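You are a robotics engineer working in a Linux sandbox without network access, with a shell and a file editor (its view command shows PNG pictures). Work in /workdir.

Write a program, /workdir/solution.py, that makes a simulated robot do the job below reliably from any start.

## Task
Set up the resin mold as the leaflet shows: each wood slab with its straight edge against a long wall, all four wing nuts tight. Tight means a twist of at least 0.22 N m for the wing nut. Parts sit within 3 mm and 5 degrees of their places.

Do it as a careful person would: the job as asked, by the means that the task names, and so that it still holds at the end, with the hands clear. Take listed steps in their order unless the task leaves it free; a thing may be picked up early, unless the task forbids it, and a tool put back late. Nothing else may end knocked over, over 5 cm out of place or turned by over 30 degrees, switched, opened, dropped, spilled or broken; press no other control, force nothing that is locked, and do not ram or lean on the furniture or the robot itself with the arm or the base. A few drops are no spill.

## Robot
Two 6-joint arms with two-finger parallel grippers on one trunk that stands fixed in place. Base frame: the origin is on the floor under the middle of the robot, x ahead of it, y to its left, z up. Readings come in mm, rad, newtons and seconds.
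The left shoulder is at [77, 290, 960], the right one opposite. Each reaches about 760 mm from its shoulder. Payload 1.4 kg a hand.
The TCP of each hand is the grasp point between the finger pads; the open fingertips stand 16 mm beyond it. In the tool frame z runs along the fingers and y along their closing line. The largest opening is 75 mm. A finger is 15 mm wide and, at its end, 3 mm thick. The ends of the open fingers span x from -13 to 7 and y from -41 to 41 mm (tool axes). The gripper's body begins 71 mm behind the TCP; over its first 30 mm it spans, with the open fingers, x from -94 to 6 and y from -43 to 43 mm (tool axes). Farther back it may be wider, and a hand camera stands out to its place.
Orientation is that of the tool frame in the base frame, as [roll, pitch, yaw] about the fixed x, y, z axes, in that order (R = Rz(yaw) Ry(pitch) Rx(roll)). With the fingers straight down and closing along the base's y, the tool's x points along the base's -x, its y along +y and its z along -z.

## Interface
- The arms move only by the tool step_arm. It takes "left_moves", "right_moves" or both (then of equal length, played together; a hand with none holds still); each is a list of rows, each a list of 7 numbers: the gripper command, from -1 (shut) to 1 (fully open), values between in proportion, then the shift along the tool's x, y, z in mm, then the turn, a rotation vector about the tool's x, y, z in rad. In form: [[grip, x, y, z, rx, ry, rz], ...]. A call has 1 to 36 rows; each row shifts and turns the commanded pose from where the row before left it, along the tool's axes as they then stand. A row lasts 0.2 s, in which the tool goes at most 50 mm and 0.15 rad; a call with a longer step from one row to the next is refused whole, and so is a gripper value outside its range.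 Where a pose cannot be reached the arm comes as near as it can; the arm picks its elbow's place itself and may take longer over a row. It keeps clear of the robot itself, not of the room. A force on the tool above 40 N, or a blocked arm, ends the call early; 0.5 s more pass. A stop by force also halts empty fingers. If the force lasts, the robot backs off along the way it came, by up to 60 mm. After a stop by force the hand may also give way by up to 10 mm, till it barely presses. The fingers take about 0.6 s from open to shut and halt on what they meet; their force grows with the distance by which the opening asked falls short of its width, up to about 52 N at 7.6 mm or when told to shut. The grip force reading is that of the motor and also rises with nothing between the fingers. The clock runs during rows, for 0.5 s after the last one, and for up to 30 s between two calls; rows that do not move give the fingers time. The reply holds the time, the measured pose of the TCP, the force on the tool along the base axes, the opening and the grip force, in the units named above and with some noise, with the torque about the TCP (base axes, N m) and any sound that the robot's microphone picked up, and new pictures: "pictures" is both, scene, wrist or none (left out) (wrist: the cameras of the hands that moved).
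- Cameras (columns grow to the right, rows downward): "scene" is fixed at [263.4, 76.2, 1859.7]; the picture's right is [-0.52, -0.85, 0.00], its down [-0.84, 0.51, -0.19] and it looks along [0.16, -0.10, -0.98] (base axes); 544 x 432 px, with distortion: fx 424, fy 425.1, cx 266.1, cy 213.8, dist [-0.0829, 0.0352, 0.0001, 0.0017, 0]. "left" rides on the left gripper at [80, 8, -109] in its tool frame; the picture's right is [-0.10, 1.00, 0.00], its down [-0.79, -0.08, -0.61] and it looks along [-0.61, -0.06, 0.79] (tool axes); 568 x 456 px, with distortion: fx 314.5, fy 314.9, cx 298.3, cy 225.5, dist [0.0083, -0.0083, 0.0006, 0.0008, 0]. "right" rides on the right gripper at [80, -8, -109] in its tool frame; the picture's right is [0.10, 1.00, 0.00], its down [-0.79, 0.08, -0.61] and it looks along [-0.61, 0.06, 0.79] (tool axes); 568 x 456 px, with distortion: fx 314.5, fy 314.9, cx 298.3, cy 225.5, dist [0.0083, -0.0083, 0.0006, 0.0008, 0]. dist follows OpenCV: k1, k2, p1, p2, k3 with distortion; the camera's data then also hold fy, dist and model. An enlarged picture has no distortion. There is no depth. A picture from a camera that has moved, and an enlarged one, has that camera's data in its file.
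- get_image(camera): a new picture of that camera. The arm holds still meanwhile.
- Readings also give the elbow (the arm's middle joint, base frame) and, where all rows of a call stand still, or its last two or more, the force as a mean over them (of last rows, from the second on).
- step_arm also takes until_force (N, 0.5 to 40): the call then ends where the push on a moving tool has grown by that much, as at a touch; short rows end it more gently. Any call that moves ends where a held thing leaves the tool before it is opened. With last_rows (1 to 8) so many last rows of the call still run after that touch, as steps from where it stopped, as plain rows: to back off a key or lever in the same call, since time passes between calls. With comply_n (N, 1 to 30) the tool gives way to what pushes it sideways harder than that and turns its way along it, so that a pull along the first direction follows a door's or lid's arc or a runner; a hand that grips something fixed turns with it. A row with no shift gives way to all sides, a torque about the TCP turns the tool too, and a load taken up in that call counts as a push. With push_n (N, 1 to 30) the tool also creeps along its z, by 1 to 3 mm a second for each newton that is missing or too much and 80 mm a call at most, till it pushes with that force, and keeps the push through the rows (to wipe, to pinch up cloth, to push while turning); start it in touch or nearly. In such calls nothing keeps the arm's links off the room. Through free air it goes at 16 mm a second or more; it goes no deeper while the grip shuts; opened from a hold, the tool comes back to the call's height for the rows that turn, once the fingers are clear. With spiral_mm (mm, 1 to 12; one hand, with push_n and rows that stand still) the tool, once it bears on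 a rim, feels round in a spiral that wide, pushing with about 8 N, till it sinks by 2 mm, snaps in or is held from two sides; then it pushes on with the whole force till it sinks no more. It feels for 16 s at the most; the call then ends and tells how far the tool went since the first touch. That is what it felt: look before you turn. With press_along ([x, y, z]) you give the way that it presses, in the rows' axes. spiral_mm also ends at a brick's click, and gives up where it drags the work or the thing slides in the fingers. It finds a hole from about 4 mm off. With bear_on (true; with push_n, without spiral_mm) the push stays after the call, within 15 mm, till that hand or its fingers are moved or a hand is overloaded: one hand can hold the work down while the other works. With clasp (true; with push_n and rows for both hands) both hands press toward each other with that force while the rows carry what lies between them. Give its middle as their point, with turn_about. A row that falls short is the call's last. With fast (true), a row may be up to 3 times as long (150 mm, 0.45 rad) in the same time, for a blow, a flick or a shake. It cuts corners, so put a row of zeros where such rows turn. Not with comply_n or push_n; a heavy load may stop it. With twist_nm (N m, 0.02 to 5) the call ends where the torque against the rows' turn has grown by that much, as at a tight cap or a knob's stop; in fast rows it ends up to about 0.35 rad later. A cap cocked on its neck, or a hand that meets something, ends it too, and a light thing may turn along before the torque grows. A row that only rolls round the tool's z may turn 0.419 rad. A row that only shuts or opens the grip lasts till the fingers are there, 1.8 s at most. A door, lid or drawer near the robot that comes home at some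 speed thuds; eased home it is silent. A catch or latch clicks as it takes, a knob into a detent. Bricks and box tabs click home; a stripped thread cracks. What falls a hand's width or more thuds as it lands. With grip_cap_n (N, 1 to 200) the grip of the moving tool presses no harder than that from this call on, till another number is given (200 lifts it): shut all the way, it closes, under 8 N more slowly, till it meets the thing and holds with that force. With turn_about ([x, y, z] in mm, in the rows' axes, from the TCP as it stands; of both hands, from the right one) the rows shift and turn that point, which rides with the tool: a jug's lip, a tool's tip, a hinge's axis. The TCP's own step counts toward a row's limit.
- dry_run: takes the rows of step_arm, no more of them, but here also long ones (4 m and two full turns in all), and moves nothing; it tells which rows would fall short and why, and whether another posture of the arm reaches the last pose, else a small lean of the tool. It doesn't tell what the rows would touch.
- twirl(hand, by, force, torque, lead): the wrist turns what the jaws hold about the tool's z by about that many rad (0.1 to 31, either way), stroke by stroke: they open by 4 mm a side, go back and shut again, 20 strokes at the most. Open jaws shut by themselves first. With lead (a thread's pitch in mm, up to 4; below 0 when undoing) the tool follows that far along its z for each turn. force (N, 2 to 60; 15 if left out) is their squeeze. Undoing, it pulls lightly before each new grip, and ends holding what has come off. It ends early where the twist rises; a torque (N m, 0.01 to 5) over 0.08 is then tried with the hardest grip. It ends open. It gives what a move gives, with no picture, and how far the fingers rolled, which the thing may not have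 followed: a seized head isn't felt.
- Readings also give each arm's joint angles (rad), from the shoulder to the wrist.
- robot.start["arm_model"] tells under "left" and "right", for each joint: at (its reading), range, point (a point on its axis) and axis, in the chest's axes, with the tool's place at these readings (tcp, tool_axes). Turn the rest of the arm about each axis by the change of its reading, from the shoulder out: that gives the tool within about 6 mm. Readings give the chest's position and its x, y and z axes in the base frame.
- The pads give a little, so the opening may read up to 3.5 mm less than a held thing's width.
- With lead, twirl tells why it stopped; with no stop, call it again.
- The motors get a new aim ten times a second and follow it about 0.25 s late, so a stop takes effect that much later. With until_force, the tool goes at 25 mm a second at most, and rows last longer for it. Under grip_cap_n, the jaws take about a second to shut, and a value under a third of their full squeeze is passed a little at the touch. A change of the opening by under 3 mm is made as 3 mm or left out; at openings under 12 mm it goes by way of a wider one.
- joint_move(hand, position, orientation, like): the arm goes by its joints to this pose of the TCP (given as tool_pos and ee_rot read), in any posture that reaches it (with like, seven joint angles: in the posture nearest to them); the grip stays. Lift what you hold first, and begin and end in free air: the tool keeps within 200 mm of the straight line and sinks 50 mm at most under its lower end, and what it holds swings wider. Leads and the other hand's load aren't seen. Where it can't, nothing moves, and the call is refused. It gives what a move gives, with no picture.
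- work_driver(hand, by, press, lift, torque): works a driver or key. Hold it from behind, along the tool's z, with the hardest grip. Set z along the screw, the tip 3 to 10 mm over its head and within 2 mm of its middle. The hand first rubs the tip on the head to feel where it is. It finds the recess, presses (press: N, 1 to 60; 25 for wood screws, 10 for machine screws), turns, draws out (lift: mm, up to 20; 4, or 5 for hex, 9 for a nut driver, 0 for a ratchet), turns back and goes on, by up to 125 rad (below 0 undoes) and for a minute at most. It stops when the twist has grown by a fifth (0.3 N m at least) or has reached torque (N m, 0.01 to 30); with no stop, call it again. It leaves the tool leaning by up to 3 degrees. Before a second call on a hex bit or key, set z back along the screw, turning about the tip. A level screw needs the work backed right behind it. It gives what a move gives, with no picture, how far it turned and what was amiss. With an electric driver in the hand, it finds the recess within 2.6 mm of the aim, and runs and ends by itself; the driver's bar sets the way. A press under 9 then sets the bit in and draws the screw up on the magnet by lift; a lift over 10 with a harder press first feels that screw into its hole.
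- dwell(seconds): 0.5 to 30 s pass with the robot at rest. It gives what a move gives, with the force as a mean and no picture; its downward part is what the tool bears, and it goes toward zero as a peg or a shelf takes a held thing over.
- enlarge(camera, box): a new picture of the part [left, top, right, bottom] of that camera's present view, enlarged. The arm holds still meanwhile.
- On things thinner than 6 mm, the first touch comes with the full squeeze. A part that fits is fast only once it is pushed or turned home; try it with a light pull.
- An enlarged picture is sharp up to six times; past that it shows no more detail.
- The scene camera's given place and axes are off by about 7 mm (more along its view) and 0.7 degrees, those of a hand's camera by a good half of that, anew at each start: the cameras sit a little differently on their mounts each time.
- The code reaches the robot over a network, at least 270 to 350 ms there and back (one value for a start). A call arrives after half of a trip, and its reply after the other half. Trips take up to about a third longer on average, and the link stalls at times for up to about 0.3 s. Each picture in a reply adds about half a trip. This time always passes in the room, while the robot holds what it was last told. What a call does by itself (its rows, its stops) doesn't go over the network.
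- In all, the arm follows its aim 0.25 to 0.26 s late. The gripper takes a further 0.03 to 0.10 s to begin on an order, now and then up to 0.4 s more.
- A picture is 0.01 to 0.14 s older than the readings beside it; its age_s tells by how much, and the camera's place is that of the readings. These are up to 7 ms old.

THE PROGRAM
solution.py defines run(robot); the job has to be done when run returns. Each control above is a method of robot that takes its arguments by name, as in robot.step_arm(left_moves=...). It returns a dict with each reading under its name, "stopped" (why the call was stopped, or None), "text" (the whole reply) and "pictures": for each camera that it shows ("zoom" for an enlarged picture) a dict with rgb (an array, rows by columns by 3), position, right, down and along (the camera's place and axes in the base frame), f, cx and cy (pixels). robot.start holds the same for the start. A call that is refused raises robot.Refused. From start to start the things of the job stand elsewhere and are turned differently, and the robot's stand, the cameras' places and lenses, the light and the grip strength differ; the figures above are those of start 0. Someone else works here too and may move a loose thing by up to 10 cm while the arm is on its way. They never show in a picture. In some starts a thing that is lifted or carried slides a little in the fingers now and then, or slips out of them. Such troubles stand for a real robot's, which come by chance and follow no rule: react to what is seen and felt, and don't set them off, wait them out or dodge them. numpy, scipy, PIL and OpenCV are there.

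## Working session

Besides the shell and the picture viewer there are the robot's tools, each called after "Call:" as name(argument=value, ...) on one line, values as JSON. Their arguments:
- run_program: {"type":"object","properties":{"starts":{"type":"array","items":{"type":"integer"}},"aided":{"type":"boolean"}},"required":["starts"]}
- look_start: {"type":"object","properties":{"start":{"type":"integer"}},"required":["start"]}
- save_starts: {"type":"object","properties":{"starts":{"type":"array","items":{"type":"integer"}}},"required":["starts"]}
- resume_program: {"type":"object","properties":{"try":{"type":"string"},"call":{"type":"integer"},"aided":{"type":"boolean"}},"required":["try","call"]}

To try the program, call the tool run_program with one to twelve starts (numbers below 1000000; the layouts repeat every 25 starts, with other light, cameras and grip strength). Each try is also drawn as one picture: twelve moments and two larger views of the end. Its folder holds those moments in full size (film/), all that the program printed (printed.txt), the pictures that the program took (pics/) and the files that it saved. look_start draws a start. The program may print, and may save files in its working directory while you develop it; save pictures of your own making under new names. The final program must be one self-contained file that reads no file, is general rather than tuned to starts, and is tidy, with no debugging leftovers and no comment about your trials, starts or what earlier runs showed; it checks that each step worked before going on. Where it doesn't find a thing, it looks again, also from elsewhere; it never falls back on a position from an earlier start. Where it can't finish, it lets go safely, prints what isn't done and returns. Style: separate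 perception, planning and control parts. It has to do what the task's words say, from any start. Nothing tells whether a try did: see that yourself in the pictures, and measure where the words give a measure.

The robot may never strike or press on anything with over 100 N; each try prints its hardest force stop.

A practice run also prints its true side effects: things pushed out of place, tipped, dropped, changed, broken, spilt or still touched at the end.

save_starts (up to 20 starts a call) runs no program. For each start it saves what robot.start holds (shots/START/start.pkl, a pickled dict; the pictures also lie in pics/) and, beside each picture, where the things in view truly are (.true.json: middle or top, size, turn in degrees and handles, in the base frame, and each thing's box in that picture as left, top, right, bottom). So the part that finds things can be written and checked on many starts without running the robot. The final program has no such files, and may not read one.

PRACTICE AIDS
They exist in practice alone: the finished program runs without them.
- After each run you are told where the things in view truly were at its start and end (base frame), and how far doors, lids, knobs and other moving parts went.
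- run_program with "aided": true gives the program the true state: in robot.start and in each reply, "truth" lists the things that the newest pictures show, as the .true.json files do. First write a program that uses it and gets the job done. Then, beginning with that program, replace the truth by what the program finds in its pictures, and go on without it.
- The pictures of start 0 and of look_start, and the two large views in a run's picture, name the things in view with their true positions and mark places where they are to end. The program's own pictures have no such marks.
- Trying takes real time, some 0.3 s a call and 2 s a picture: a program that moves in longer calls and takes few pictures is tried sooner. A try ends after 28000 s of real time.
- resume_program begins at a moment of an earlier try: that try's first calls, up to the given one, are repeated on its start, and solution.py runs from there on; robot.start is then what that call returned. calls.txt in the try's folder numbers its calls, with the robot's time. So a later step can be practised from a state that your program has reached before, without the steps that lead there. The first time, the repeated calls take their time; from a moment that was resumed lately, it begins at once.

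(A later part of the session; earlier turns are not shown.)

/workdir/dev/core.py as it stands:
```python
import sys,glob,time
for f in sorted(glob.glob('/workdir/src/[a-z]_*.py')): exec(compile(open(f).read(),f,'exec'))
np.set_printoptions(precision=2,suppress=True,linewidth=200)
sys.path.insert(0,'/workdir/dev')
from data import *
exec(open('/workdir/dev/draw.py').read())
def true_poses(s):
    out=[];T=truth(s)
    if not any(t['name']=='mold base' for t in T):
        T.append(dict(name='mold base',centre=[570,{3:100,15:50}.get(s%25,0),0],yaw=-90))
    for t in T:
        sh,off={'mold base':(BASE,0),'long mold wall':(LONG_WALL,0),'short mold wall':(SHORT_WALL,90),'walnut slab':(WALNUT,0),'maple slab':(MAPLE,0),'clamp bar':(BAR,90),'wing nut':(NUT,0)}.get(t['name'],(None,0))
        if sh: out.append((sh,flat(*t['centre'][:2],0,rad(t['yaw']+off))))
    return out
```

```bash
cd /workdir; cat src/h_handling.py
```

```text
# ======================================================================================
# Control: looking, taking, carrying and fitting
# ======================================================================================
IN_HAND = spread([1.5, 0.5, 1.5], [0.7, 2.0, 0.7])
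CREEP = spread([0.8, 0.1, 0.8], [0.15, 1.0, 0.15])
SLIP = spread([10, 0.5, 6], [1, 8, 1])
PUSHED = on_plane(30, 8)
QUICK = dict(pace=46, turn_pace=0.143)
ROLLING = dict(fast=True, pace=15, turn_pace=0.3)
THREAD_PITCH = 1.25
TIGHT = 0.6  # N m as read: well over the twist that is asked for, with the wrist's friction on top
ROUND_WINGS = 54.0  # the opening at which the fingers pass the wings


class Handler:
    """The skills that the job is made of."""

    def __init__(self, robot):
        self.world = World()
        self.rig = Rig(robot, self.world)
        self.arms, self.base = self.rig.arms, self.world.base

    # ---- looking ----
    def look(self, arm, doubts=None, wide=False, close_up=None):
        """Updates the map from the hand's camera; looks once more if little agrees, as the arm may have swung."""
        world, doubts = self.world, dict(doubts or {})
        if arm.load is not None:
            world.belief.loosen(arm.load, CREEP)
            doubts[arm.load] = SLIP
        before = world.belief.save()
        for again in (False, True):
            if again:
                world.belief.restore(before)
                self.rig.call("dwell", seconds=0.5)
            sight = self.rig.hand_sight(arm, close_up)
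            if not arm.fingers_seen and arm.load is None and arm.opening > 40:
                arm.calibrate_camera(sight)
                before = world.belief.save()
            world.update(sight, doubts, wide)
            log_look(self, arm, sight)
            seen, share = world.agreement()
            if share > 0.6 or seen < 30:
                break
        if share > 0.5 and arm.load is None:
            missing = world.drop_missing()
            if missing: log('  MISSING', [b.shape.name for b in missing])
            world.discover(sight, {body.shape for body in missing})
        return sight

    def survey(self):
        """Parks the arms and searches the scene camera's pictures for what is lost."""
        world, rig = self.world, self.rig
        for arm in self.arms:
            self.park(arm)
        if world.outline is None:
            world.find_outline(rig.scene_sight())
        area = np.array([(x, y, world.level + 10) for x in range(230, 800, 20) for y in range(-560, 740, 20)])
        sight = rig.scene_sight(area[world.on_table(area) > 25])
        if world.known():
            world.update(sight, {self.base: PUSHED})
            world.drop_missing()
        world.discover(sight)
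        world.refine(sight)
        log('survey', 'lost', [b.shape.name for b in world.lost()])
        return sight

    def search(self, shape):
        """Looks for a lost part: with the scene camera, then all over the table with those of the hands."""
        count = len(self.world.lost(shape))
        for body in self.world.lost(shape):
            body.fallen = True
        self.survey()
        for arm in self.arms:
            for tool in lookouts(arm.hand):
                if len(self.world.lost(shape)) < count:
                    return
                arm.order = FULL_OPENING
                self.go_over(arm, tool, 0)
                self.world.discover(self.look(arm), [shape], least=0.62)

    def calibrate(self):
        """Looks at the parts from several postures of each arm, which tells how its readings are off."""
        centre = self.base.pose[:3, 3]
        for arm in self.arms:
            for count, (back, aside, height, lean, roll) in enumerate(
                    [(170, 40, 220, 12, 0), (170, 270, 220, 10, 0), (130, 170, 140, 5, 75), (150, 120, 140, 5, -75),
                     (120, 20, 130, 22, 20)]):
                point = centre + [-back, SIDE[arm.name] * aside, height]
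                tool = drawn_in(arm.hand, hanging(arm.hand, point, rad(lean), rad(roll)))
                arm.travel([arm.hand.joints_for(tool)[0]], look=True, **QUICK)
                sight = self.look(arm, wide=count < 2)
                if count < 2:
                    self.world.discover(sight)
            self.park(arm)

    # ---- moving ----
    def park(self, arm):
        if not arm.parked:
            tool = parking_pose(arm.hand, self.rig.scene_camera.pose[:3, 3])
            arm.travel(route(arm.hand, Relief(self.world), arm.points(), tool), **QUICK)
            arm.parked = True

    def go_over(self, arm, tool, least):
        """Brings the hand, clear of everything, to at least so many mm over a pose."""
        for other in self.arms:
            if other is not arm:
                self.park(other)
        relief, points = Relief(self.world), arm.points()
        above = hover(arm.hand, relief, points, tool, least)
        if above is None:
            raise Mishap("there is no room over the place")
        arm.travel(route(arm.hand, relief, points, above), look=True, **({} if arm.load else QUICK))

    def rise(self, arm, least=30):
        """Lifts the hand till it is clear of everything."""
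        start = arm.pose
        aboves = [hover(arm.hand, Relief(self.world), arm.points(), start, least),
                  *(drawn_in(arm.hand, raised(start, height)) for height in (90, 60, 30)), raised(start, 30)]
        above = next(above for above in aboves if above is not None)
        arm.move(raised(start, 0.6 * (above - start)[2, 3]), above, pace=20, look=True)

    def lower(self, arm, tool, height):
        """Brings the fingertips down from so high over a pose, between things."""
        over = raised(tool, height)
        arm.move(over, pace=20)
        arm.settle(over, 1.5, 3.0, 2)
        arm.move(tool, pace=10, learn=0)
        if arm.miss(tool)[2] < -2.5:
            arm.move(raised(tool, max(-4, arm.miss(tool)[2] / 2)), pace=10, learn=0)
        log('  lower', deg6(arm.miss(tool)))
        if arm.miss(tool)[2] < -5:
            raise Mishap("the fingers did not get down")

    # ---- taking and letting go ----
    def sight_part(self, arm, body, tool, opening):
        """Looks at a part from over a pose of the tool, and returns that pose as the part is then seen."""
        world, shape, expected, arm.order = self.world, body.shape, body.pose, opening
        self.go_over(arm, tool, 40)
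        watched, nut = self.base if body.parent is self.base else body, shape.kind is NUT
        world.belief.loosen(watched, on_plane(2, 2))
        sight = self.look(arm, {watched: PUSHED}, close_up=body.pose[:3, 3] if nut else None)
        least = 0.75 if body.fallen else 0.68 if nut else 0.5
        if watched is body and body.parent is not None and not world.confirms(body, least):
            world.find_again(sight, body)
        moved = difference(body.pose, expected)
        if body.parent is None or body.shape is not shape or norm(moved[:3]) > 15 or norm(moved[3:]) > 0.3:
            raise Mishap(f"the {shape.name} is not where it was")
        return body.pose @ inv(expected) @ tool

    def grip(self, arm, body, grasp, frame):
        """Shuts the fingers on a part that is at the frame."""
        arm.set_opening(0)
        log('  shut', arm.opening, grasp.width)
        rough = body.shape.kind is NUT and not (body.shape is NUT and grasp.exact)
        if arm.opening < 1.2 or (abs(arm.opening + 0.6 - grasp.width) > 3 and not rough):
            raise Mishap(f"the fingers did not close on the {body.shape.name}")
        local = inv(grasp.tool)
        local = nudged(local, difference(inv(arm.pose) @ frame, local) * [1, 0, 1, 0, 1, 0])
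        self.world.attach(body, arm.hand, local, IN_HAND)
        arm.load, body.shape = body, grasp.shape

    def take(self, arm, body, grasp):
        tool = self.sight_part(arm, body, body.pose @ grasp.tool, grasp.opening)
        try:
            self.lower(arm, tool, body.shape.top)
            self.grip(arm, body, grasp, body.pose)
        except Mishap:
            self.world.lose(body, fallen=True)
            raise
        self.rise(arm)
        self.check_load(arm)
        log('  held', deg6(difference(body.state, inv(grasp.tool))))

    def check_load(self, arm, doubts=None):
        if arm.opening < 1.2:
            raise Mishap(f"the {arm.load.shape.name} slipped from the fingers")
        self.look(arm, doubts)

    def let_go(self, arm, opening):
        arm.relax()
        arm.set_opening(opening)
        arm.load = None

    def set_down(self, arm, place):
        body = arm.load
        self.go_over(arm, arm.carrying(place), 20)
        self.check_load(arm)
        arm.move(arm.carrying(raised(place, 5)), pace=15)
        for force in (2, 4):
            arm.press([arm.carrying(place)], (0, 0, -force), pace=4)
            if (body.pose - place)[2, 3] < 2.5:
                break
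        log('  down', deg6(difference(body.pose, place)))
        frame = body.pose
        self.let_go(arm, 52 if body.shape.kind is NUT else arm.opening + 16)
        self.world.lay(body, frame, 2, 1.5)
        self.rise(arm)
        sight = self.look(arm, {body: on_plane(6, 4)})
        if body.shape.kind is NUT and body.parent is not None and not self.world.confirms(body, 0.75):
            self.world.find_again(sight, body)

    def tip_up(self, arm, place):
        """Lets go of a lying nut in a pose from which it drops onto its underside."""
        nut = arm.load
        self.world.attach(nut, arm.hand, inv(arm.pose) @ nut.upright_pose, 2 * IN_HAND)
        place, nut.shape = place @ nut.shape.upright, NUT
        self.set_down(arm, place)

    def back_off(self, arm, opening):
        self.let_go(arm, opening)
        arm.move(slid(arm.pose, z=-60), pace=20)

    def hand_over(self, giver, place):
        """Passes a lying part to the other hand, which takes it by its proper sides and stands it on the table."""
        body, taker = giver.load, next(arm for arm in self.arms if arm is not giver)
        self.go_over(giver, giver.carrying(place), 0)
        self.check_load(giver)
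        grasp = plan_handover(giver, taker)
        if grasp is None:
            raise Mishap(f"the other hand cannot take the {body.shape.name}")
        tool, taker.order = body.upright_pose @ grasp.tool, grasp.opening
        taker.travel(route(taker.hand, Relief(self.world), taker.points(), slid(tool, z=-70)))
        try:
            taker.move(slid(tool, z=-35), pace=20)
            taker.move(tool, pace=10, learn=0, look=True)
            log('  meet', deg6(taker.miss(tool)), grasp.tool[0, 3])
            self.grip(taker, body, grasp, body.upright_pose)
        except Mishap:
            self.back_off(taker, grasp.opening)
            self.park(taker)
            raise
        self.world.belief.loosen(body, 2 * IN_HAND)
        self.back_off(giver, giver.opening + 10)
        self.park(giver)
        self.put_away(taker)
        self.world.lose(body)

    def rake(self, body):
        """Pulls a part that is out of reach nearer."""
        plan = plan_rake(self.world, self.arms, body)
        if plan is None:
            raise Mishap(f"the {body.shape.name} is out of reach")
        arm, start, end = plan
        way = (end - start)[:3, 3]
        start = self.sight_part(arm, body, start, 50)
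        self.lower(arm, start, body.shape.top)
        arm.press([shifted(start, way * share) for share in np.linspace(0.1, 1, 10)], way / norm(way), pace=12)
        moved = (arm.pose - start)[:3, 3] * [1, 1, 0]
        arm.move(shifted(arm.pose, -way / norm(way) * (6 + body.shape.height)), pace=15, learn=0)
        self.world.lay(body, shifted(body.pose, moved * max(0, 1 - 10 / norm(moved))), 12, 10)
        self.rise(arm, 60)
        self.look(arm, {body: PUSHED})
        log('  raked', moved, body.support)

    def put_away(self, arm):
        """Sets what the hand holds down on the nearest free piece of table."""
        relief, fingers = Relief(self.world), hand_points(round(min(FULL_OPENING, arm.opening + 16)))
        options = [(strain(arm.hand, arm.carrying(place)) + norm(difference(place, arm.load.pose) * np.repeat([0.01, 1], 3)), place)
                   for place in free_places(self.world, relief, arm.load.shape)
                   if relief.clearance(apply(arm.carrying(place), fingers), 4) > 1]
        place = cheapest(options)
        if place is None:
            raise Mishap(f"there is no place to put the {arm.load.shape.name} down")
        self.set_down(arm, place)

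    def free_hands(self):
        """After a mishap: puts down what is still held, and lifts the hands clear."""
        for arm in self.arms:
            if arm.load is not None:
                arm.set_opening(0)
            if arm.load is not None and arm.opening < 1.2:
                log('  ALERT dropped', arm.load.shape.name, arm.load.pose[:3, 3])
                self.world.lose(arm.load, fallen=True)
                arm.load = None
            if arm.load is not None:
                arm.relax()
                self.rise(arm, 15)
                self.put_away(arm)
            elif not arm.parked:
                self.let_go(arm, min(FULL_OPENING, arm.opening + 8))
                self.rise(arm, 0)

    # ---- fitting ----
    def offset(self, body, local):
        """How a part lies against a place on the base, in the place's axes."""
        return difference(inv(self.base.pose @ local) @ body.pose, np.eye(4))

    def line_up(self, arm, local, height):
        """Brings what the hand holds to just over a place on the base, by sight."""
        self.go_over(arm, arm.carrying(self.base.pose @ local), height + 12)
        self.world.belief.loosen(self.base, on_plane(1, 0.5))
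        self.check_load(arm, {self.base: PUSHED})
        if not self.world.confirms(self.base, 0.5):
            raise Mishap("the base is not where it was")
        for _ in range(4):
            arm.move(arm.carrying(self.base.pose @ raised(local, height)), pace=10, learn=0.5, look=True)
            self.check_load(arm)
            off = self.offset(arm.load, raised(local, height))
            log('  line', deg6(off))
            if norm(off[:2]) < 1.4 and abs(off[2]) < 3 and norm(off[3:]) < 0.012:
                break

    def work_in(self, arm, local, entry, force=2.5):
        """Bears lightly on the rim and circles ever wider till the part sinks in.

        The aim makes up for any drift, and leads a part that goes between others toward its end that has dipped in.
        """
        place, bias = self.base.pose @ raised(local, entry), np.zeros(6)
        angles = np.linspace(0, 4 * np.pi, 13)
        circling = np.c_[np.cos(angles), np.sin(angles), np.zeros((13, 3)), rad(0.3) * np.sin(1.5 * angles)]
        circling *= np.minimum(1, 3 * np.sin(angles / 4))[:, None]
        for radius in (1.5, 2, 2.5, 3, 3.5, 4, 5):
            twists = bias + radius * circling - [0, 0, 3, 0, 0, 0]
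            arm.press([arm.carrying(nudged(place, twist)) for twist in twists], (0, 0, -force))
            off = difference(arm.load.pose, place)
            log('  work', deg6(self.offset(arm.load, raised(local, entry))))
            if off[2] < (-3.5 if arm.load.shape is NUT else -5):
                return True
            bias -= off * [1, 1, 0, 0, 0, 0.5]
            if not arm.load.shape.holes:
                bias[:2] -= np.clip(200 * arm.load.pose[2, 0], -2.5, 2.5) * arm.load.pose[:2, 0]
        return False

    def push_home(self, arm, local):
        body, place = arm.load, self.base.pose @ local
        for force in (2, 5, 8):
            heights = [*np.arange(self.offset(body, local)[2] - 3, 0, -4), 0, 0, 0]
            arm.press([arm.carrying(place @ flat(0, 0, z, 0.006 * (-1) ** i)) for i, z in enumerate(heights)], (0, 0, -force))
            log('  home', deg6(self.offset(body, local)))
            if self.offset(body, local)[2] < 2.5:
                return True
        return False

    def insert(self, arm, local, entry):
        """Brings what the hand holds into its place, which it enters from so many mm above."""
        for _ in range(2):
            self.line_up(arm, local, entry + 4)
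            if self.work_in(arm, local, entry) and (arm.load.shape is NUT or self.push_home(arm, local)):
                return
            arm.relax()
            self.rise(arm, 10)
        raise Mishap(f"the {arm.load.shape.name} did not go in")

    def leave_mounted(self, arm, local, opening):
        body = arm.load
        self.let_go(arm, opening)
        play = on_plane(2, 1) if body.shape in SLAB_PLACES else on_plane(0.5, 0.3)
        for other in self.world.mounted():
            self.world.belief.loosen(other, on_plane(0.25, 0.1))
        self.world.attach(body, self.base, local, play)
        self.world.belief.loosen(self.base, on_plane(1.5, 0.5))
        self.rise(arm)
        self.look(arm, {self.base: on_plane(6, 3)} | ({body: 3 * play} if body.shape in SLAB_PLACES else {}))
        log('  mounted', body.shape.name, deg6(self.offset(body, local)), body.seen, body.support)
        if body.seen > 40 and body.support < 0.35:
            self.world.lose(body, fallen=True)
            raise Mishap(f"the {body.shape.name} is not in its place")

    def nudge(self, slab, x):
        """Pushes a slab against its wall with the shut fingers."""
        plan = plan_nudge(self.world, self.arms, slab, x)
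        if plan is None:
            raise Mishap(f"there is no room beside the {slab.shape.name}")
        arm, start, end = plan
        way = (end - start)[:3, 3]
        start = self.sight_part(arm, slab, start, 0)
        self.lower(arm, start, WALL_HEIGHT)
        arm.press([shifted(start, way * share) for share in (0.2, 0.4, 0.6, 0.8, 0.9, 1, 1)], 2.5 * way / norm(way))
        log('  nudge', deg6(arm.miss(shifted(start, way))))
        arm.press([shifted(start, way - 9 * way / norm(way))], pace=8)
        self.world.attach(slab, self.base, slid(SLAB_PLACES[slab.shape], 0, 1, 0), on_plane(2.5, 1.2))
        self.world.belief.loosen(self.base, on_plane(1.5, 0.5))
        self.rise(arm, 50)
        self.look(arm, {slab: on_plane(6, 2)})
        log('  nudged', deg6(self.offset(slab, SLAB_PLACES[slab.shape])), slab.seen, slab.support)

    def tow(self, goal, slack=6.0):
        """Slides the base over the table to within slack mm of the goal, holding a part that is mounted on it."""
        world, base = self.world, self.base
        plan = plan_tow(world, self.arms, goal)
        if plan is None:
            raise Mishap("the base is out of reach")
        arm, handle, grasp = plan
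        self.lower(arm, self.sight_part(arm, handle, handle.pose @ grasp.tool, grasp.opening), handle.shape.top)
        arm.set_opening(0)
        grip, effort = inv(base.pose) @ arm.pose, 3.0 + len(world.mounted()) / 2
        try:
            for _ in range(14):
                start, end = arm.pose, goal @ grip
                way = (end - start)[:3, 3] * [1, 1, 0]
                log('  tow', way[:2], effort, deg6(arm.miss(end))[2:])
                if norm(way) < slack:
                    break
                start, share = raised(start, (end - start)[2, 3]), min(1, 60 / norm(way))
                arm.press([blend(start, end, share * i / 8) for i in range(1, 9)], effort * way / norm(way), pace=15)
                lag = (blend(start, end, share) - arm.pose)[:3, 3] @ way / norm(way)
                effort = np.clip(effort + 0.12 * lag, 2, 25)
        finally:
            world.lay(base, arm.pose @ inv(grip), 5, 2)
        self.let_go(arm, grasp.width + 10)
        self.rise(arm)
        self.look(arm, {base: PUSHED}, wide=True)
        log('  towed', deg6(difference(base.pose, goal)))

    # ---- screwing ----
    def round_hub(self, nut, yaw):
        """The tool's pose round the hub of a nut that is on its stud, at a yaw in the base's axes."""
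        x, y, z = nut.state[:3, 3]
        return self.base.pose @ flat(x, y, max(z, BAR_TOP) + Grasp.TIP_HEIGHTS[NUT] + FINGERTIP, yaw) @ pose(DOWN)

    def tool_yaw(self, arm, middle):
        return middle + wrap(yaw_of(inv(self.base.pose) @ arm.pose @ pose(DOWN)) - middle)

    def along_wings(self, nut, middle):
        """The yaw at which a stroke round the middle one starts, with the fingers along the wings."""
        return middle + 0.3 + wrap(yaw_of(nut.state) - middle - 0.3, np.pi)

    def stroke(self, arm, nut, middle):
        """Grips the hub and turns it to a quarter turn past the middle yaw; tells whether the nut came tight."""
        first, last, bearing = self.tool_yaw(arm, middle), middle - np.pi / 2, (0, 0, -1.5)
        speed = ROLLING if nut.state[2, 3] > BAR_TOP + 1.2 else dict(pace=15, turn_pace=0.14)
        yaws = np.linspace(first, last, 2 + int(abs(first - last) / 0.27))
        arm.press([self.round_hub(nut, yaw) for yaw in yaws[1:]], bearing, opening=0, twist_nm=0.3, **speed)
        if not 10 < arm.opening < 24:
            raise Mishap("the fingers are not on the nut's hub")
        yaw = self.tool_yaw(arm, middle)
        while yaw > last + 0.1 and arm.twist < TIGHT:
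            yaw = max(last, yaw - 0.18)
            arm.press([self.round_hub(nut, yaw)], bearing, turn_pace=0.1)
            log('    twist', np.degrees(yaw - self.tool_yaw(arm, middle)), arm.twist * 100)
        turn = self.tool_yaw(arm, middle) - first
        nut.state = nut.state @ flat(0, 0, THREAD_PITCH * turn / (2 * np.pi), turn)
        log('  stroke', nut.state[2, 3] - BAR_TOP, np.degrees(turn), arm.opening, deg6(arm.miss(self.round_hub(nut, yaw)))[:3], arm.twist * 100)
        return arm.twist >= TIGHT

    def screw(self, arm, nut, middle):
        """Runs the nut between the fingers down its stud in half turns, till it is tight."""
        for count in range(30):
            if self.stroke(arm, nut, middle):
                return
            look, yaws = count % 4 == 0, np.linspace(self.tool_yaw(arm, middle), self.along_wings(nut, middle), 10)
            arm.travel([arm.hand.joints_for(self.round_hub(nut, yaw))[0] for yaw in yaws[1:]], opening=ROUND_WINGS,
                       look=look, fast=True, pace=20, turn_pace=0.41)
            if look:
                self.watch_nut(arm, nut)
            start = self.round_hub(nut, self.along_wings(nut, middle))
            arm.settle(start, 2.0, 1.5, 2, turn=0.1)
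            if norm(arm.miss(start)[:3]) > 6:
                raise Mishap("the fingers did not get back round the nut")
        raise Mishap("the nut does not come tight")

    def watch_nut(self, arm, nut):
        """Sees how the wings of a nut on its stud stand, and how far down it is."""
        world, before = self.world, nut.state
        world.belief.loosen(self.base, on_plane(0.5, 0.2))
        sight = self.look(arm, {self.base: on_plane(8, 3)}, close_up=nut.pose[:3, 3])
        world.align_wings(sight, nut)
        world.belief.loosen(nut, spread([0, 0, 0.7], [0, 0, 5]))
        world.refine(sight, (4, 2.5))
        log('  nut seen', nut.state[2, 3] - BAR_TOP, deg6(difference(nut.state, before)), nut.seen, nut.support)
```

```bash
cd /workdir; cat dev/t41.py; cat dev/cp.py; cat dev/res.sh dev/sum.sh; cat dev/dbg.py
```

```text
exec(open('/workdir/dev/cp.py').read())
J=replay('033_start102','07');W=J.world
R=Relief(W);im=np.dstack([((R.heights-W.level)*3).clip(0,200)+30]*3).astype(np.uint8).copy()
cv2.polylines(im,[R.cells(W.outline)],True,(255,0,0));cv2.polylines(im,[R.cells(swept_zone(J.base.pose,J.berth()))],True,(0,255,0))
b=W.loose(MAPLE)[0];print(deg6(difference(b.pose,np.eye(4))),deg6(difference(J.base.pose,np.eye(4))))
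place=slid(SLAB_PLACES[MAPLE],0,SLAB_GAP,0);goal=J.base.pose@place
st=holds(J.arms,Relief(W),b.pose,grasps(MAPLE));print(len(st),{(a.name,g.tool[1,1]>0) for a,g in st})
ex=[g for g in grasps(MAPLE) if g.exact];en=holds(J.arms,Relief(W,[b]),goal,ex,release_opening);print(len(en),{(a.name,g.tool[1,1]>0) for a,g in en})
P=free_places(W,Relief(W,[b],[swept_zone(J.base.pose,J.berth())]),MAPLE);print(len(P))
for p in P: cv2.line(im,*[tuple(map(int,R.cells(apply(p,np.array([[s*8.,0,0]])))[0])) for s in (-1,1)],(255,255,0))
cv2.imwrite('/workdir/view/a.png',cv2.resize(im.transpose(1,0,2)[::-1,::-1,::-1],None,fx=1.6,fy=1.6))
# offline: load a checkpoint
exec(open('/workdir/dev/core.py').read())
import os;os.chdir('/tmp')
exec(open('/workdir/dev/dbg.py').read())
os.chdir('/workdir')
def load(run,cp): return Unpick(open('/workdir/runs/%s/cp_%s.pkl'%(run,cp),'rb')).load()[1]
def calls(run):
    f=open('/workdir/runs/%s/calls.pkl'%run,'rb');out=[]
    while True:
        try: out.append(pickle.load(f))
        except EOFError: return out
def decode(d): return {**d,'pictures':{c:{**p,'rgb':cv2.imdecode(p['rgb'],1)} for c,p in d.get('pictures',{}).items()}}
class Tape:
    Refused=KeyError
    def __init__(s,run,n,first=0): s.c=calls(run);s.i=n-first;s.start=decode(s.c[s.i][2])
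    def __getattr__(s,name):
        def f(**k):
            s.i+=1;n,kk,d=s.c[s.i];assert n==name,(n,name);return decode(d)
        return f
def replay(run,cp,first=0):
    global LOGF
    os.chdir('/tmp');p='/workdir/runs/%s/cp_%s.pkl'%(run,cp);n=Unpick(open(p,'rb')).load()[0]
    return restore(Tape(run,n,first),p)
def marks(W,sight,v,k=4,bodies=None):
    im=cv2.resize(v.rgb.astype(np.uint8),None,fx=k,fy=k,interpolation=cv2.INTER_CUBIC);lens=sight.camera.pose
    zoom=v.focal[0]/sight.views[0].focal[0]
    for b in bodies or W.known():
        e=find_edges(v,lens,b,W.blockers(sight,b),np.ceil(2.5*zoom))
        if e is None: continue
        P,ac,fo,me,w=e;px=v.project(apply(inv(lens)@b.pose,P));er=(px*ac).sum(1,keepdims=True)-fo
        ok=((abs(er)<.6+.5*zoom)&(me>.04)).any(1)
        for p,o in zip(px,ok): cv2.circle(im,(int(round(p[0]*k+(k-1)/2)),int(round(p[1]*k+(k-1)/2))),2,(0,255,0) if o else (255,0,0),-1)
    return im
#!/bin/bash
# res.sh RUN CHECKPOINT: builds a solution that goes on from a checkpoint
cd /workdir; cat > dev/_res.py <<EOF
def run(robot):
    try: restore(robot,'/workdir/runs/$1/cp_$2.pkl').work()
    except SystemExit: pass
EOF
python dev/mk.py dbg.py _res.py; grep "checkpoint $2" runs/$1/log.txt
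#!/bin/bash
# sum.sh RUN...: the unusual lines of the logs
for r in "$@"; do echo "== $r"; grep -E "MISHAP|MISSING|text:|raked|survey|Trace|ALERT" /workdir/runs/$r/log.txt | grep -v -E "torque grew|text: stopped" | cut -c1-130
awk '/ work /{w++} / home /{h++} / line /{l++} / plan /{p++} / stroke /{s++} END{print "work",w,"home",h,"line",l,"plans",p,"strokes",s}' /workdir/runs/$r/log.txt; done
import pickle,time,traceback,io,os
np.set_printoptions(precision=1,suppress=True,linewidth=200)
LOGF=open('log.txt','w');REC=None
def log(*a):
    print('%3d'%(REC.n if REC else 0),*['%.1f'%x if isinstance(x,float) else x for x in a],file=LOGF,flush=True)
class Recorder:
    """keeps all replies so that the program can be replayed offline"""
    def __init__(s,robot,n=0):
        global REC
        REC=s;s.r=robot;s.start=robot.start;s.Refused=robot.Refused;s.f=open('calls.pkl','wb');s.n=n;s.keep('start',{},robot.start)
    def keep(s,name,k,reply):
        d=dict(reply);d['pictures']={c:{**p,'rgb':cv2.imencode('.png',p['rgb'])[1]} for c,p in reply.get('pictures',{}).items()}
        pickle.dump((name,k,d),s.f);s.f.flush()
    def __getattr__(s,name):
        def f(**k):
            r=getattr(s.r,name)(**k);s.n+=1;s.keep(name,k,r)
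            t=r.get('text','')
            for line in t.split('\n'):
                if any(w in line.lower() for w in ('sound','thud','click','short','slip','stopp')): log('   text:',line[:200])
            return r
        return f
def deg6(t): return np.asarray(t)*[1,1,1,57.3,57.3,57.3]
def log_look(H,arm,sight):
    W=H.world
    log('   look',arm.name[0],'%.0f %.2f'%W.agreement(),' '.join('%s %.0f %.2f'%(b.shape.name[:3],b.seen,b.support) for b in W.bodies if b.seen and b.support<.7))
    os.makedirs('ov',exist_ok=True);ims=[]
    for v in sight.views:
        im=cv2.resize(v.rgb.astype(np.uint8),None,fx=2,fy=2,interpolation=cv2.INTER_CUBIC)
        for b in W.known():
            T=inv(arm.camera.pose)@b.pose;P=apply(T,b.shape.edges(inv(T)[:3,3])[0]);P=P[P[:,2]>20]
            for p in v.project(P)[::2]: cv2.circle(im,(int(round(p[0]*2+.5)),int(round(p[1]*2+.5))),1,(255,0,0) if b is arm.load else (255,255,0),-1)
        ims.append(cv2.resize(im,(1136,912)))
    cv2.imwrite('ov/%03d.jpg'%REC.n,np.hstack(ims)[:,:,::-1],[1,80])
class Pick(pickle.Pickler):
    def persistent_id(s,o):
        if isinstance(o,Recorder): return 'REC'
        if isinstance(o,type) and globals().get(o.__name__) is o: return o.__name__
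        if isinstance(o,Shape):
            k=[k for k,v in globals().items() if v is o.kind][0]
            return k if o is o.kind else 'LYING[%s][%d]'%(k,LYING[o.kind].index(o))
class Unpick(pickle.Unpickler):
    def persistent_load(s,k): return eval(k,globals())
def checkpoint(H,name):
    Pick(open('cp_%s.pkl'%name,'wb')).dump((REC.n,H));log('checkpoint',name)
def restore(robot,path):
    R=Recorder(robot);n,H=Unpick(open(path,'rb')).load();R.n=n;H.rig.reply={**robot.start};upgrade(H,path);return H
def upgrade(H,path):
    if not hasattr(H.rig.scene_camera,'hue'):
        P=pickle.load(open(os.path.dirname(path)+'/calls.pkl','rb'))[2]['pictures']
        for name,c in [('scene',H.rig.scene_camera)]+[(a.name,a.camera) for a in H.arms]:
            c.__class__=Camera;c.hue=Camera(None,None,{**P[name],'rgb':cv2.imdecode(P[name]['rgb'],1)}).hue
class TapeThenLive:
    """recorded replies up to a call, then the live robot"""
    def __init__(s,robot,run,first,last):
        s.r=robot;s.Refused=robot.Refused;s.i=first;s.last=last;s.c={};f=open('/workdir/runs/%s/calls.pkl'%run,'rb')
        for i in range(last+1):
            x=pickle.load(f)
            if i>=first: s.c[i]=x
        s.start=s.decode(s.c[first][2])
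    def decode(s,d): return {**d,'pictures':{c:{**p,'rgb':cv2.imdecode(p['rgb'],1)} for c,p in d.get('pictures',{}).items()}}
    def __getattr__(s,name):
        def f(**k):
            s.i+=1
            if s.i>s.last: return getattr(s.r,name)(**k)
            assert s.c[s.i][0]==name;return s.decode(s.c[s.i][2])
        return f
def restore_to(robot,run,cp,call):
    p='/workdir/runs/%s/cp_%s.pkl'%(run,cp);n=Unpick(open(p,'rb')).load()[0]
    return restore(TapeThenLive(robot,run,n,call),p)
```

```bash
cd /workdir; cat src/e_world.py; python dev/t41.py
```

```text
# ======================================================================================
# Perception: the map of the table and the parts
# ======================================================================================
TABLE_HEIGHT, TABLE_SPREAD = 740.0, 25.0  # a work table's usual height, till the cameras tell
WORK_AREA = np.array([[150.0, -750.0], [900.0, 850.0]])


def on_plane(shift, turn_deg):
    """The spread of a thing that lies on a level face."""
    return spread([shift, shift, 0.05], [0.03, 0.03, turn_deg])


class Sight:
    """Pictures from one place of a camera, with what hides things in them."""

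    def __init__(self, camera, views, screens):
        self.camera, self.views, self.screens = camera, views, screens
        self.table = camera.table_tint(views[0])


class Relief:
    """How high things stand on the table, as a grid. Zones are outlines to keep free."""
    STEP = 2.0

    def __init__(self, world, but=(), zones=()):
        self.level, self.grown = world.level, {}
        layers = [(outline, self.level + 5) for outline in zones]
        solids = [(frame, solid) for frame, steps, _ in world.furniture() for solid in steps]
        for body in world.resting():
            if body not in but:
                solids += [(body.pose, solid) for solid in body.shape.extras]
                corners = apply(body.pose, at_height(body.shape.footprint, body.shape.height))
                layers.append((corners, corners[:, 2].max()))
        for frame, solid in solids:
            corners = apply(frame, solid.corners)
            layers.append((cv2.convexHull(corners[:, :2].astype(np.float32))[:, 0], corners[:, 2].max()))
        self.heights = np.full(self.cells(WORK_AREA[1])[::-1], self.level, np.float32)
        self.last = self.cells(WORK_AREA[1]) - 1
        for outline, top in sorted(layers, key=lambda layer: layer[1]):
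            cv2.fillPoly(self.heights, [self.cells(outline)], float(top))

    def cells(self, points):
        return ((points[..., :2] - WORK_AREA[0]) / self.STEP).round().astype(np.int32)

    def clearance(self, points, margin):
        """How high the points are over everything within the margin to their sides."""
        if margin not in self.grown:
            size = 2 * round(margin / self.STEP) + 1
            self.grown[margin] = cv2.dilate(self.heights, cv2.getStructuringElement(cv2.MORPH_ELLIPSE, (size, size)))
        columns, rows = np.clip(self.cells(points), 0, self.last).T
        return (points[:, 2] - self.grown[margin][rows, columns]).min()

    def resting(self, shape, x, y, yaw):
        """The pose against the table in which a part at this place comes to rest on what lies under it."""
        xs, slopes = np.linspace(-0.48, 0.48, 41) * shape.length, np.linspace(-0.3, 0.3, 61) * (shape.kind is not NUT)
        cells = np.clip(self.cells(apply(flat(x, y, 0, yaw), np.outer(xs, [1, 0, 0]))), 0, self.last)
        profile = ndimage.grey_opening(self.heights[cells[:, 1], cells[:, 0]], 3) - self.level
        heights = (profile - np.outer(slopes, xs)).max(axis=1)
        best = np.argmin(heights + np.abs(slopes))
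        return flat(x, y, heights[best], yaw) @ pose(rot_y(-np.arctan(slopes[best])))


class World:
    """Where the table and the parts are believed to be."""

    def __init__(self):
        self.belief = Belief()
        self.table = self.belief.add(Node(None, flat(0, 0, TABLE_HEIGHT)), spread([0, 0, TABLE_SPREAD], 0))
        self.bodies = [self.belief.add(Body(shape, None, np.eye(4)), np.zeros(6))
                       for shape, count in KIT.items() for _ in range(count)]
        self.base = self.bodies[0]
        self.outline, self.leaflet = None, None

    @property
    def level(self):
        return self.table.pose[2, 3]

    def known(self, shape=None):
        return [body for body in self.bodies if body.parent is not None and shape in (None, body.shape.kind)]

    def lost(self, shape=None):
        return [body for body in self.bodies if body.parent is None and shape in (None, body.shape)]

    def loose(self, shape=None):
        return [body for body in self.known(shape) if body.parent is self.table and body is not self.base]

    def mounted(self, shape=None):
        return [body for body in self.known(shape) if body.parent is self.base]

    def resting(self):
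        return [body for body in self.known() if not isinstance(body.parent, Hand)]

    def attach(self, body, parent, local, sigma):
        body.parent, body.state = parent, local
        self.belief.forget(body, sigma)

    def perch(self, body, place, shift, turn_deg):
        """Puts a body at a place against the table; if that is off its top, height and tilt are unsure."""
        loft = spread([0, 0, 4], [8, 8, 0]) * (abs(place[2, 3]) > 3)
        self.attach(body, self.table, place, on_plane(shift, turn_deg) + loft)

    def lay(self, body, frame, shift=3.0, turn_deg=2.0):
        self.attach(body, self.table, flat(frame[0, 3], frame[1, 3], 0, yaw_of(frame)), on_plane(shift, turn_deg))

    def lose(self, body, fallen=False):
        self.attach(body, None, np.eye(4), np.zeros(6))
        body.shape, body.fallen = body.shape.kind, body.fallen or fallen

    def blockers(self, sight, but):
        return sight.screens() + [(body.pose, body.shape.solids, 1.0) for body in self.known() if body is not but]

    def in_sight(self, sight):
        lens, view, out = inv(sight.camera.pose), sight.views[0], []
        for body in self.known():
            local = apply(lens @ body.pose, body.shape.rim[::8])
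            if (view.shows(view.project(local)) & (local[:, 2] > 30)).any():
                out.append(body)
        return out

    def refine(self, sight, reaches=(8, 4, 2.5), start=None, extra=()):
        """Fits everything in sight to the pictures."""
        for body in self.bodies:
            body.seen, body.support = 0.0, 0.0
        return fit(self.belief, sight.views, sight.camera, self.in_sight(sight) + list(extra), sight.screens,
                   reaches, start)

    def group(self, body):
        """The body and what is mounted on it."""
        return [body] + [other for other in self.known() if other.parent is body]

    def agreement(self, bodies=None):
        """How much edge of the bodies the last fit saw, and the share of it that agreed."""
        bodies = bodies or self.bodies
        seen = sum(body.seen for body in bodies)
        return seen, sum(body.seen * body.support for body in bodies) / max(seen, 1)

    def confirms(self, body, least=0.6):
        return self.agreement(self.group(body))[1] > least

    def update(self, sight, doubts=None, wide=False):
        """Fits all in sight. Where that goes badly it searches by colour: first for a shift of the
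        whole view, then for each doubted body within its spread."""
        before, outcomes, doubts = self.belief.save(), [], doubts or {}
        large = [body for body in self.in_sight(sight) if body.shape.kind is not NUT]
        still = [body for body in large if body.parent is not sight.camera.parent]
        searches = [(None, []), (None, still)][::-1 if wide else 1]
        searches += [(body, [other for other in self.group(body) if other in large]) for body in doubts]
        for doubted, group in searches:
            if outcomes and not group:
                continue
            self.belief.restore(before)
            if doubted is not None:
                self.belief.loosen(doubted, doubts[doubted])
            start = None
            if group:
                start = sweep(self.belief, sight.views[0], sight.camera, group, sight.table, sight.screens())
            self.refine(sight, start=start)
            seen, share = self.agreement()
            tallies = [(body.seen, body.support) for body in self.bodies]
            outcomes.append((seen * (share - 0.5) - 5 * len(outcomes), self.belief.save(), tallies))
            if share > 0.75 and all(self.confirms(body, 0.86 if isinstance(body.parent, Hand) else 0.7) for body in doubts):
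                break
        _, best, tallies = max(outcomes, key=lambda outcome: outcome[0])
        self.belief.restore(best)
        for body, tally in zip(self.bodies, tallies):
            body.seen, body.support = tally

    def drop_missing(self):
        """Gives up the loose parts that should have shown well in the last fit, and did not."""
        missing = [body for body in self.loose() if body.seen > 0.12 * len(body.shape.rim) + 25 and body.support < 0.3]
        for body in missing:
            self.lose(body)
        return missing

    def sharpest(self, sight, body):
        """The most enlarged of the views that show the body's middle."""
        local = apply(inv(sight.camera.pose), body.pose[:3, 3] + UP * body.shape.height)
        return max(sight.views, key=lambda view: view.focal[0] * view.shows(view.project(local), 10))

    def align_wings(self, sight, nut):
        """Turns a nut about its axis to where its wings show best."""
        local, lens, blockers, view = nut.state, sight.camera.pose, self.blockers(sight, nut), self.sharpest(sight, nut)
        turns, scores = rad(np.arange(0, 180, 6)), []
        for turn in turns:
            nut.state = local @ flat(0, 0, 0, turn)
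            scores.append(edge_score(view, lens, nut, blockers, 1.5) @ [1, -0.1])
        nut.state = local @ flat(0, 0, 0, turns[np.argmax(scores)])

    def try_place(self, sight, body, shape, place):
        """Fits a lost body, in this shape, from a proposed place; returns how well it agrees, and where."""
        before, nut, body.shape = self.belief.save(), shape.kind is NUT, shape
        self.perch(body, place, 8, 15 if nut else 4)
        blockers, lens, fill = self.blockers(sight, body), sight.camera.pose, 1.0
        views = [self.sharpest(sight, body)] if nut else sight.views[1:] or sight.views
        if shape in LYING[NUT]:
            frames = [body.pose @ flat(0, 0, 0, turn) for turn in rad(np.arange(0, 360, 12))]
            frame, fill = match_silhouette(views[0], lens, sight.table, shape.extras, frames)
            self.perch(body, inv(self.table.pose) @ frame, 1, 5)
        else:
            fit(self.belief, views, sight.camera, [body], lambda: blockers, (8, 4))
            self.belief.loosen(body, on_plane(2, 10) if nut else on_plane(4, 2))
        if shape is NUT:
            self.align_wings(sight, body)
        fit(self.belief, views, sight.camera, [body], lambda: blockers, (4, 2.5) if nut else (6, 4, 2.5))
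        log('      try', shape.name, shape is shape.kind, deg6(difference(place, np.eye(4))), deg6(difference(body.state, np.eye(4))), '%.0f %.2f %.2f' % (body.seen, body.support, fill))
        quality = body.support * min(1, body.seen / min(0.35 * len(shape.rim) + 4, 120), 0.4 + fill)
        unlikely = abs(place[2, 3]) > 3 if nut else shape is not shape.kind
        quality, place = quality - 0.11 * unlikely, body.state
        self.belief.restore(before)
        self.lose(body)
        return quality, shape, place

    def propose(self, sight, shape, perched):
        """Places against the table where a lost part may lie in this shape: on the table itself, or on other parts."""
        eye, level = sight.camera.pose[:3, 3], self.level + max(shape.height, 10)
        covers = [(body.pose, body.shape.solids, 0) for body in self.known()
                  if not perched or body.shape.colour == shape.colour]
        top = TopView(sight.views, sight.camera.pose, sight.screens() + self.furniture() + covers, level,
                      WORK_AREA, 1.0 if shape is NUT else 2.0)
        top.keep_within(self.outline)
        count = len(self.lost(shape.kind)) + 2 + 2 * (shape.kind is NUT) + 2 * perched
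        spots = (propose_nuts if shape is NUT else propose_long)(top, shape, sight.table, count, perched)
        if not perched:
            return [flat(x, y, 0, yaw) for x, y, yaw in spots]
        relief, places = Relief(self), []
        for x, y, yaw in spots:
            rests = {height: relief.resting(shape, *([x, y] + (eye[:2] - [x, y]) * height / (eye[2] - level)), yaw)
                     for height in range(0, 56, 5)}
            places.append(cheapest((abs(place[2, 3] - height), place) for height, place in rests.items()))
        return [place for place in places if place[2, 3] > 3]

    def find_again(self, sight, body):
        """Searches the pictures for a loose part that does not show where it was believed to be."""
        hints = []
        if body.shape.kind is NUT:
            turn, shift = match_edges(self.sharpest(sight, body), sight.camera.pose, body, 14)
            frame = inv(self.table.pose) @ shifted(body.pose, shift) @ flat(0, 0, 0, turn)
            ray = (inv(self.table.pose) @ sight.camera.pose - frame)[:3, 3]
            hints = [shifted(frame, ray * ((body.state - frame)[2, 3] + error) / ray[2]) for error in (-3.5, 0, 3.5)]
        self.lose(body)
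        self.discover(sight, [body.shape], hints, 0.62)
        self.refine(sight, (4, 2.5))

    def discover(self, sight, kinds=KIT, hints=(), least=0.72):
        """Searches the pictures for the parts that are lost, also at the hinted places."""
        for kind in kinds:
            lost = sorted(self.lost(kind), key=lambda body: body.fallen)
            if not lost:
                continue
            trials, fallen = [], lost[-1].fallen
            for shape in [kind] + LYING.get(kind, []) * fallen:
                places = [*hints, *self.propose(sight, shape, False), *(self.propose(sight, shape, True) if fallen else [])]
                turns = [0] if kind is NUT else np.arange(0, shape.period - 0.1, np.pi)
                trials += [self.try_place(sight, lost[0], shape, place @ flat(0, 0, 0, turn)) for place in places for turn in turns]
            for quality, shape, place in sorted(trials, key=lambda trial: -trial[0]):
                if lost and quality > least:
                    lost[-1].shape = shape
                    self.perch(lost[-1], place, 6, 3)
                    log('   found', shape.name, shape is kind, '%.2f' % quality, deg6(difference(place, np.eye(4))), self.overlaps(lost[-1]))
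                    if self.overlaps(lost[-1]):
                        self.lose(lost[-1])
                    else:
                        lost.pop()
            if kind is BASE and self.known(BASE):
                self.refine(sight)
                if self.base.pose[0, 1] < 0:
                    self.base.state = self.base.state @ flat(0, 0, 0, np.pi)
                if self.leaflet is None:
                    self.find_leaflet(sight)

    def find_leaflet(self, sight):
        """The leaflet leans on its stand behind the base's first place: finds the outline of its grey sheet."""
        view, lens, half = sight.views[0], inv(sight.camera.pose), LEAFLET_WIDTH / 2
        grey = likeness(tint(cv2.blur(view.rgb, (2, 2))), "paper", sight.table)
        rim, ways = along_line([(half, 0), (half, LEAFLET_HEIGHT), (-half, LEAFLET_HEIGHT), (-half, 0), (half, 0)], 20)
        inward = ways[:, ::-1] * [-1, 1]
        bands = np.array([rim + 6 * inward, rim - 6 * inward]) @ [[0, 1, 0], [LEAFLET_SLOPE, 0, 1]]

        def contrast(frame):
            pixels = view.project(apply(lens @ frame, bands)).astype(np.float32)
            inner, outer = cv2.remap(grey, pixels, None, cv2.INTER_LINEAR)
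            return (inner - 0.7 * outer).mean()

        x, y = self.base.pose[:2, 3]
        self.leaflet = max((flat(x + dx, y + dy, self.level, rad(yaw)) for dx in range(112, 190, 6)
                            for dy in range(-140, 141, 6) for yaw in range(-6, 7, 2)), key=contrast)

    def find_outline(self, sight):
        self.outline = table_outline(TopView(sight.views, sight.camera.pose, [], self.level, WORK_AREA, 2.0), sight.table)

    def on_table(self, points):
        """How far inside the table's edges each point is."""
        outline = self.outline.astype(np.float32)
        return np.array([cv2.pointPolygonTest(outline, (float(x), float(y)), True) for x, y, *_ in points])

    def furniture(self):
        """The leaflet on its stand, as blockers."""
        if self.leaflet is None:
            return []
        ys = (-LEAFLET_WIDTH / 2 - 8, LEAFLET_WIDTH / 2 + 8)
        steps = [Solid(box((0.85 * LEAFLET_SLOPE * z - 5, LEAFLET_DEPTH), ys, (0, z + 30)))
                 for z in np.arange(0, LEAFLET_HEIGHT, 30)]
        return [(self.leaflet, steps, 0.0)]

    def overlaps(self, body):
        inner = apply(body.pose, body.shape.face * [1, 1, 0] + [0, 0, 1.5])
        return any((other.shape.solids[0].distance(apply(inv(other.pose), inner)) < -1).mean() > 0.1
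                   for other in self.known() if other is not body)


[ 496.4 -172.5  738.8    0.     0.     2.9] [425.8 102.6 738.8  -0.1   0.1 -89.5]
91 {('right', np.True_)}
45 {('right', np.True_), ('left', np.False_), ('left', np.True_)}
870
```

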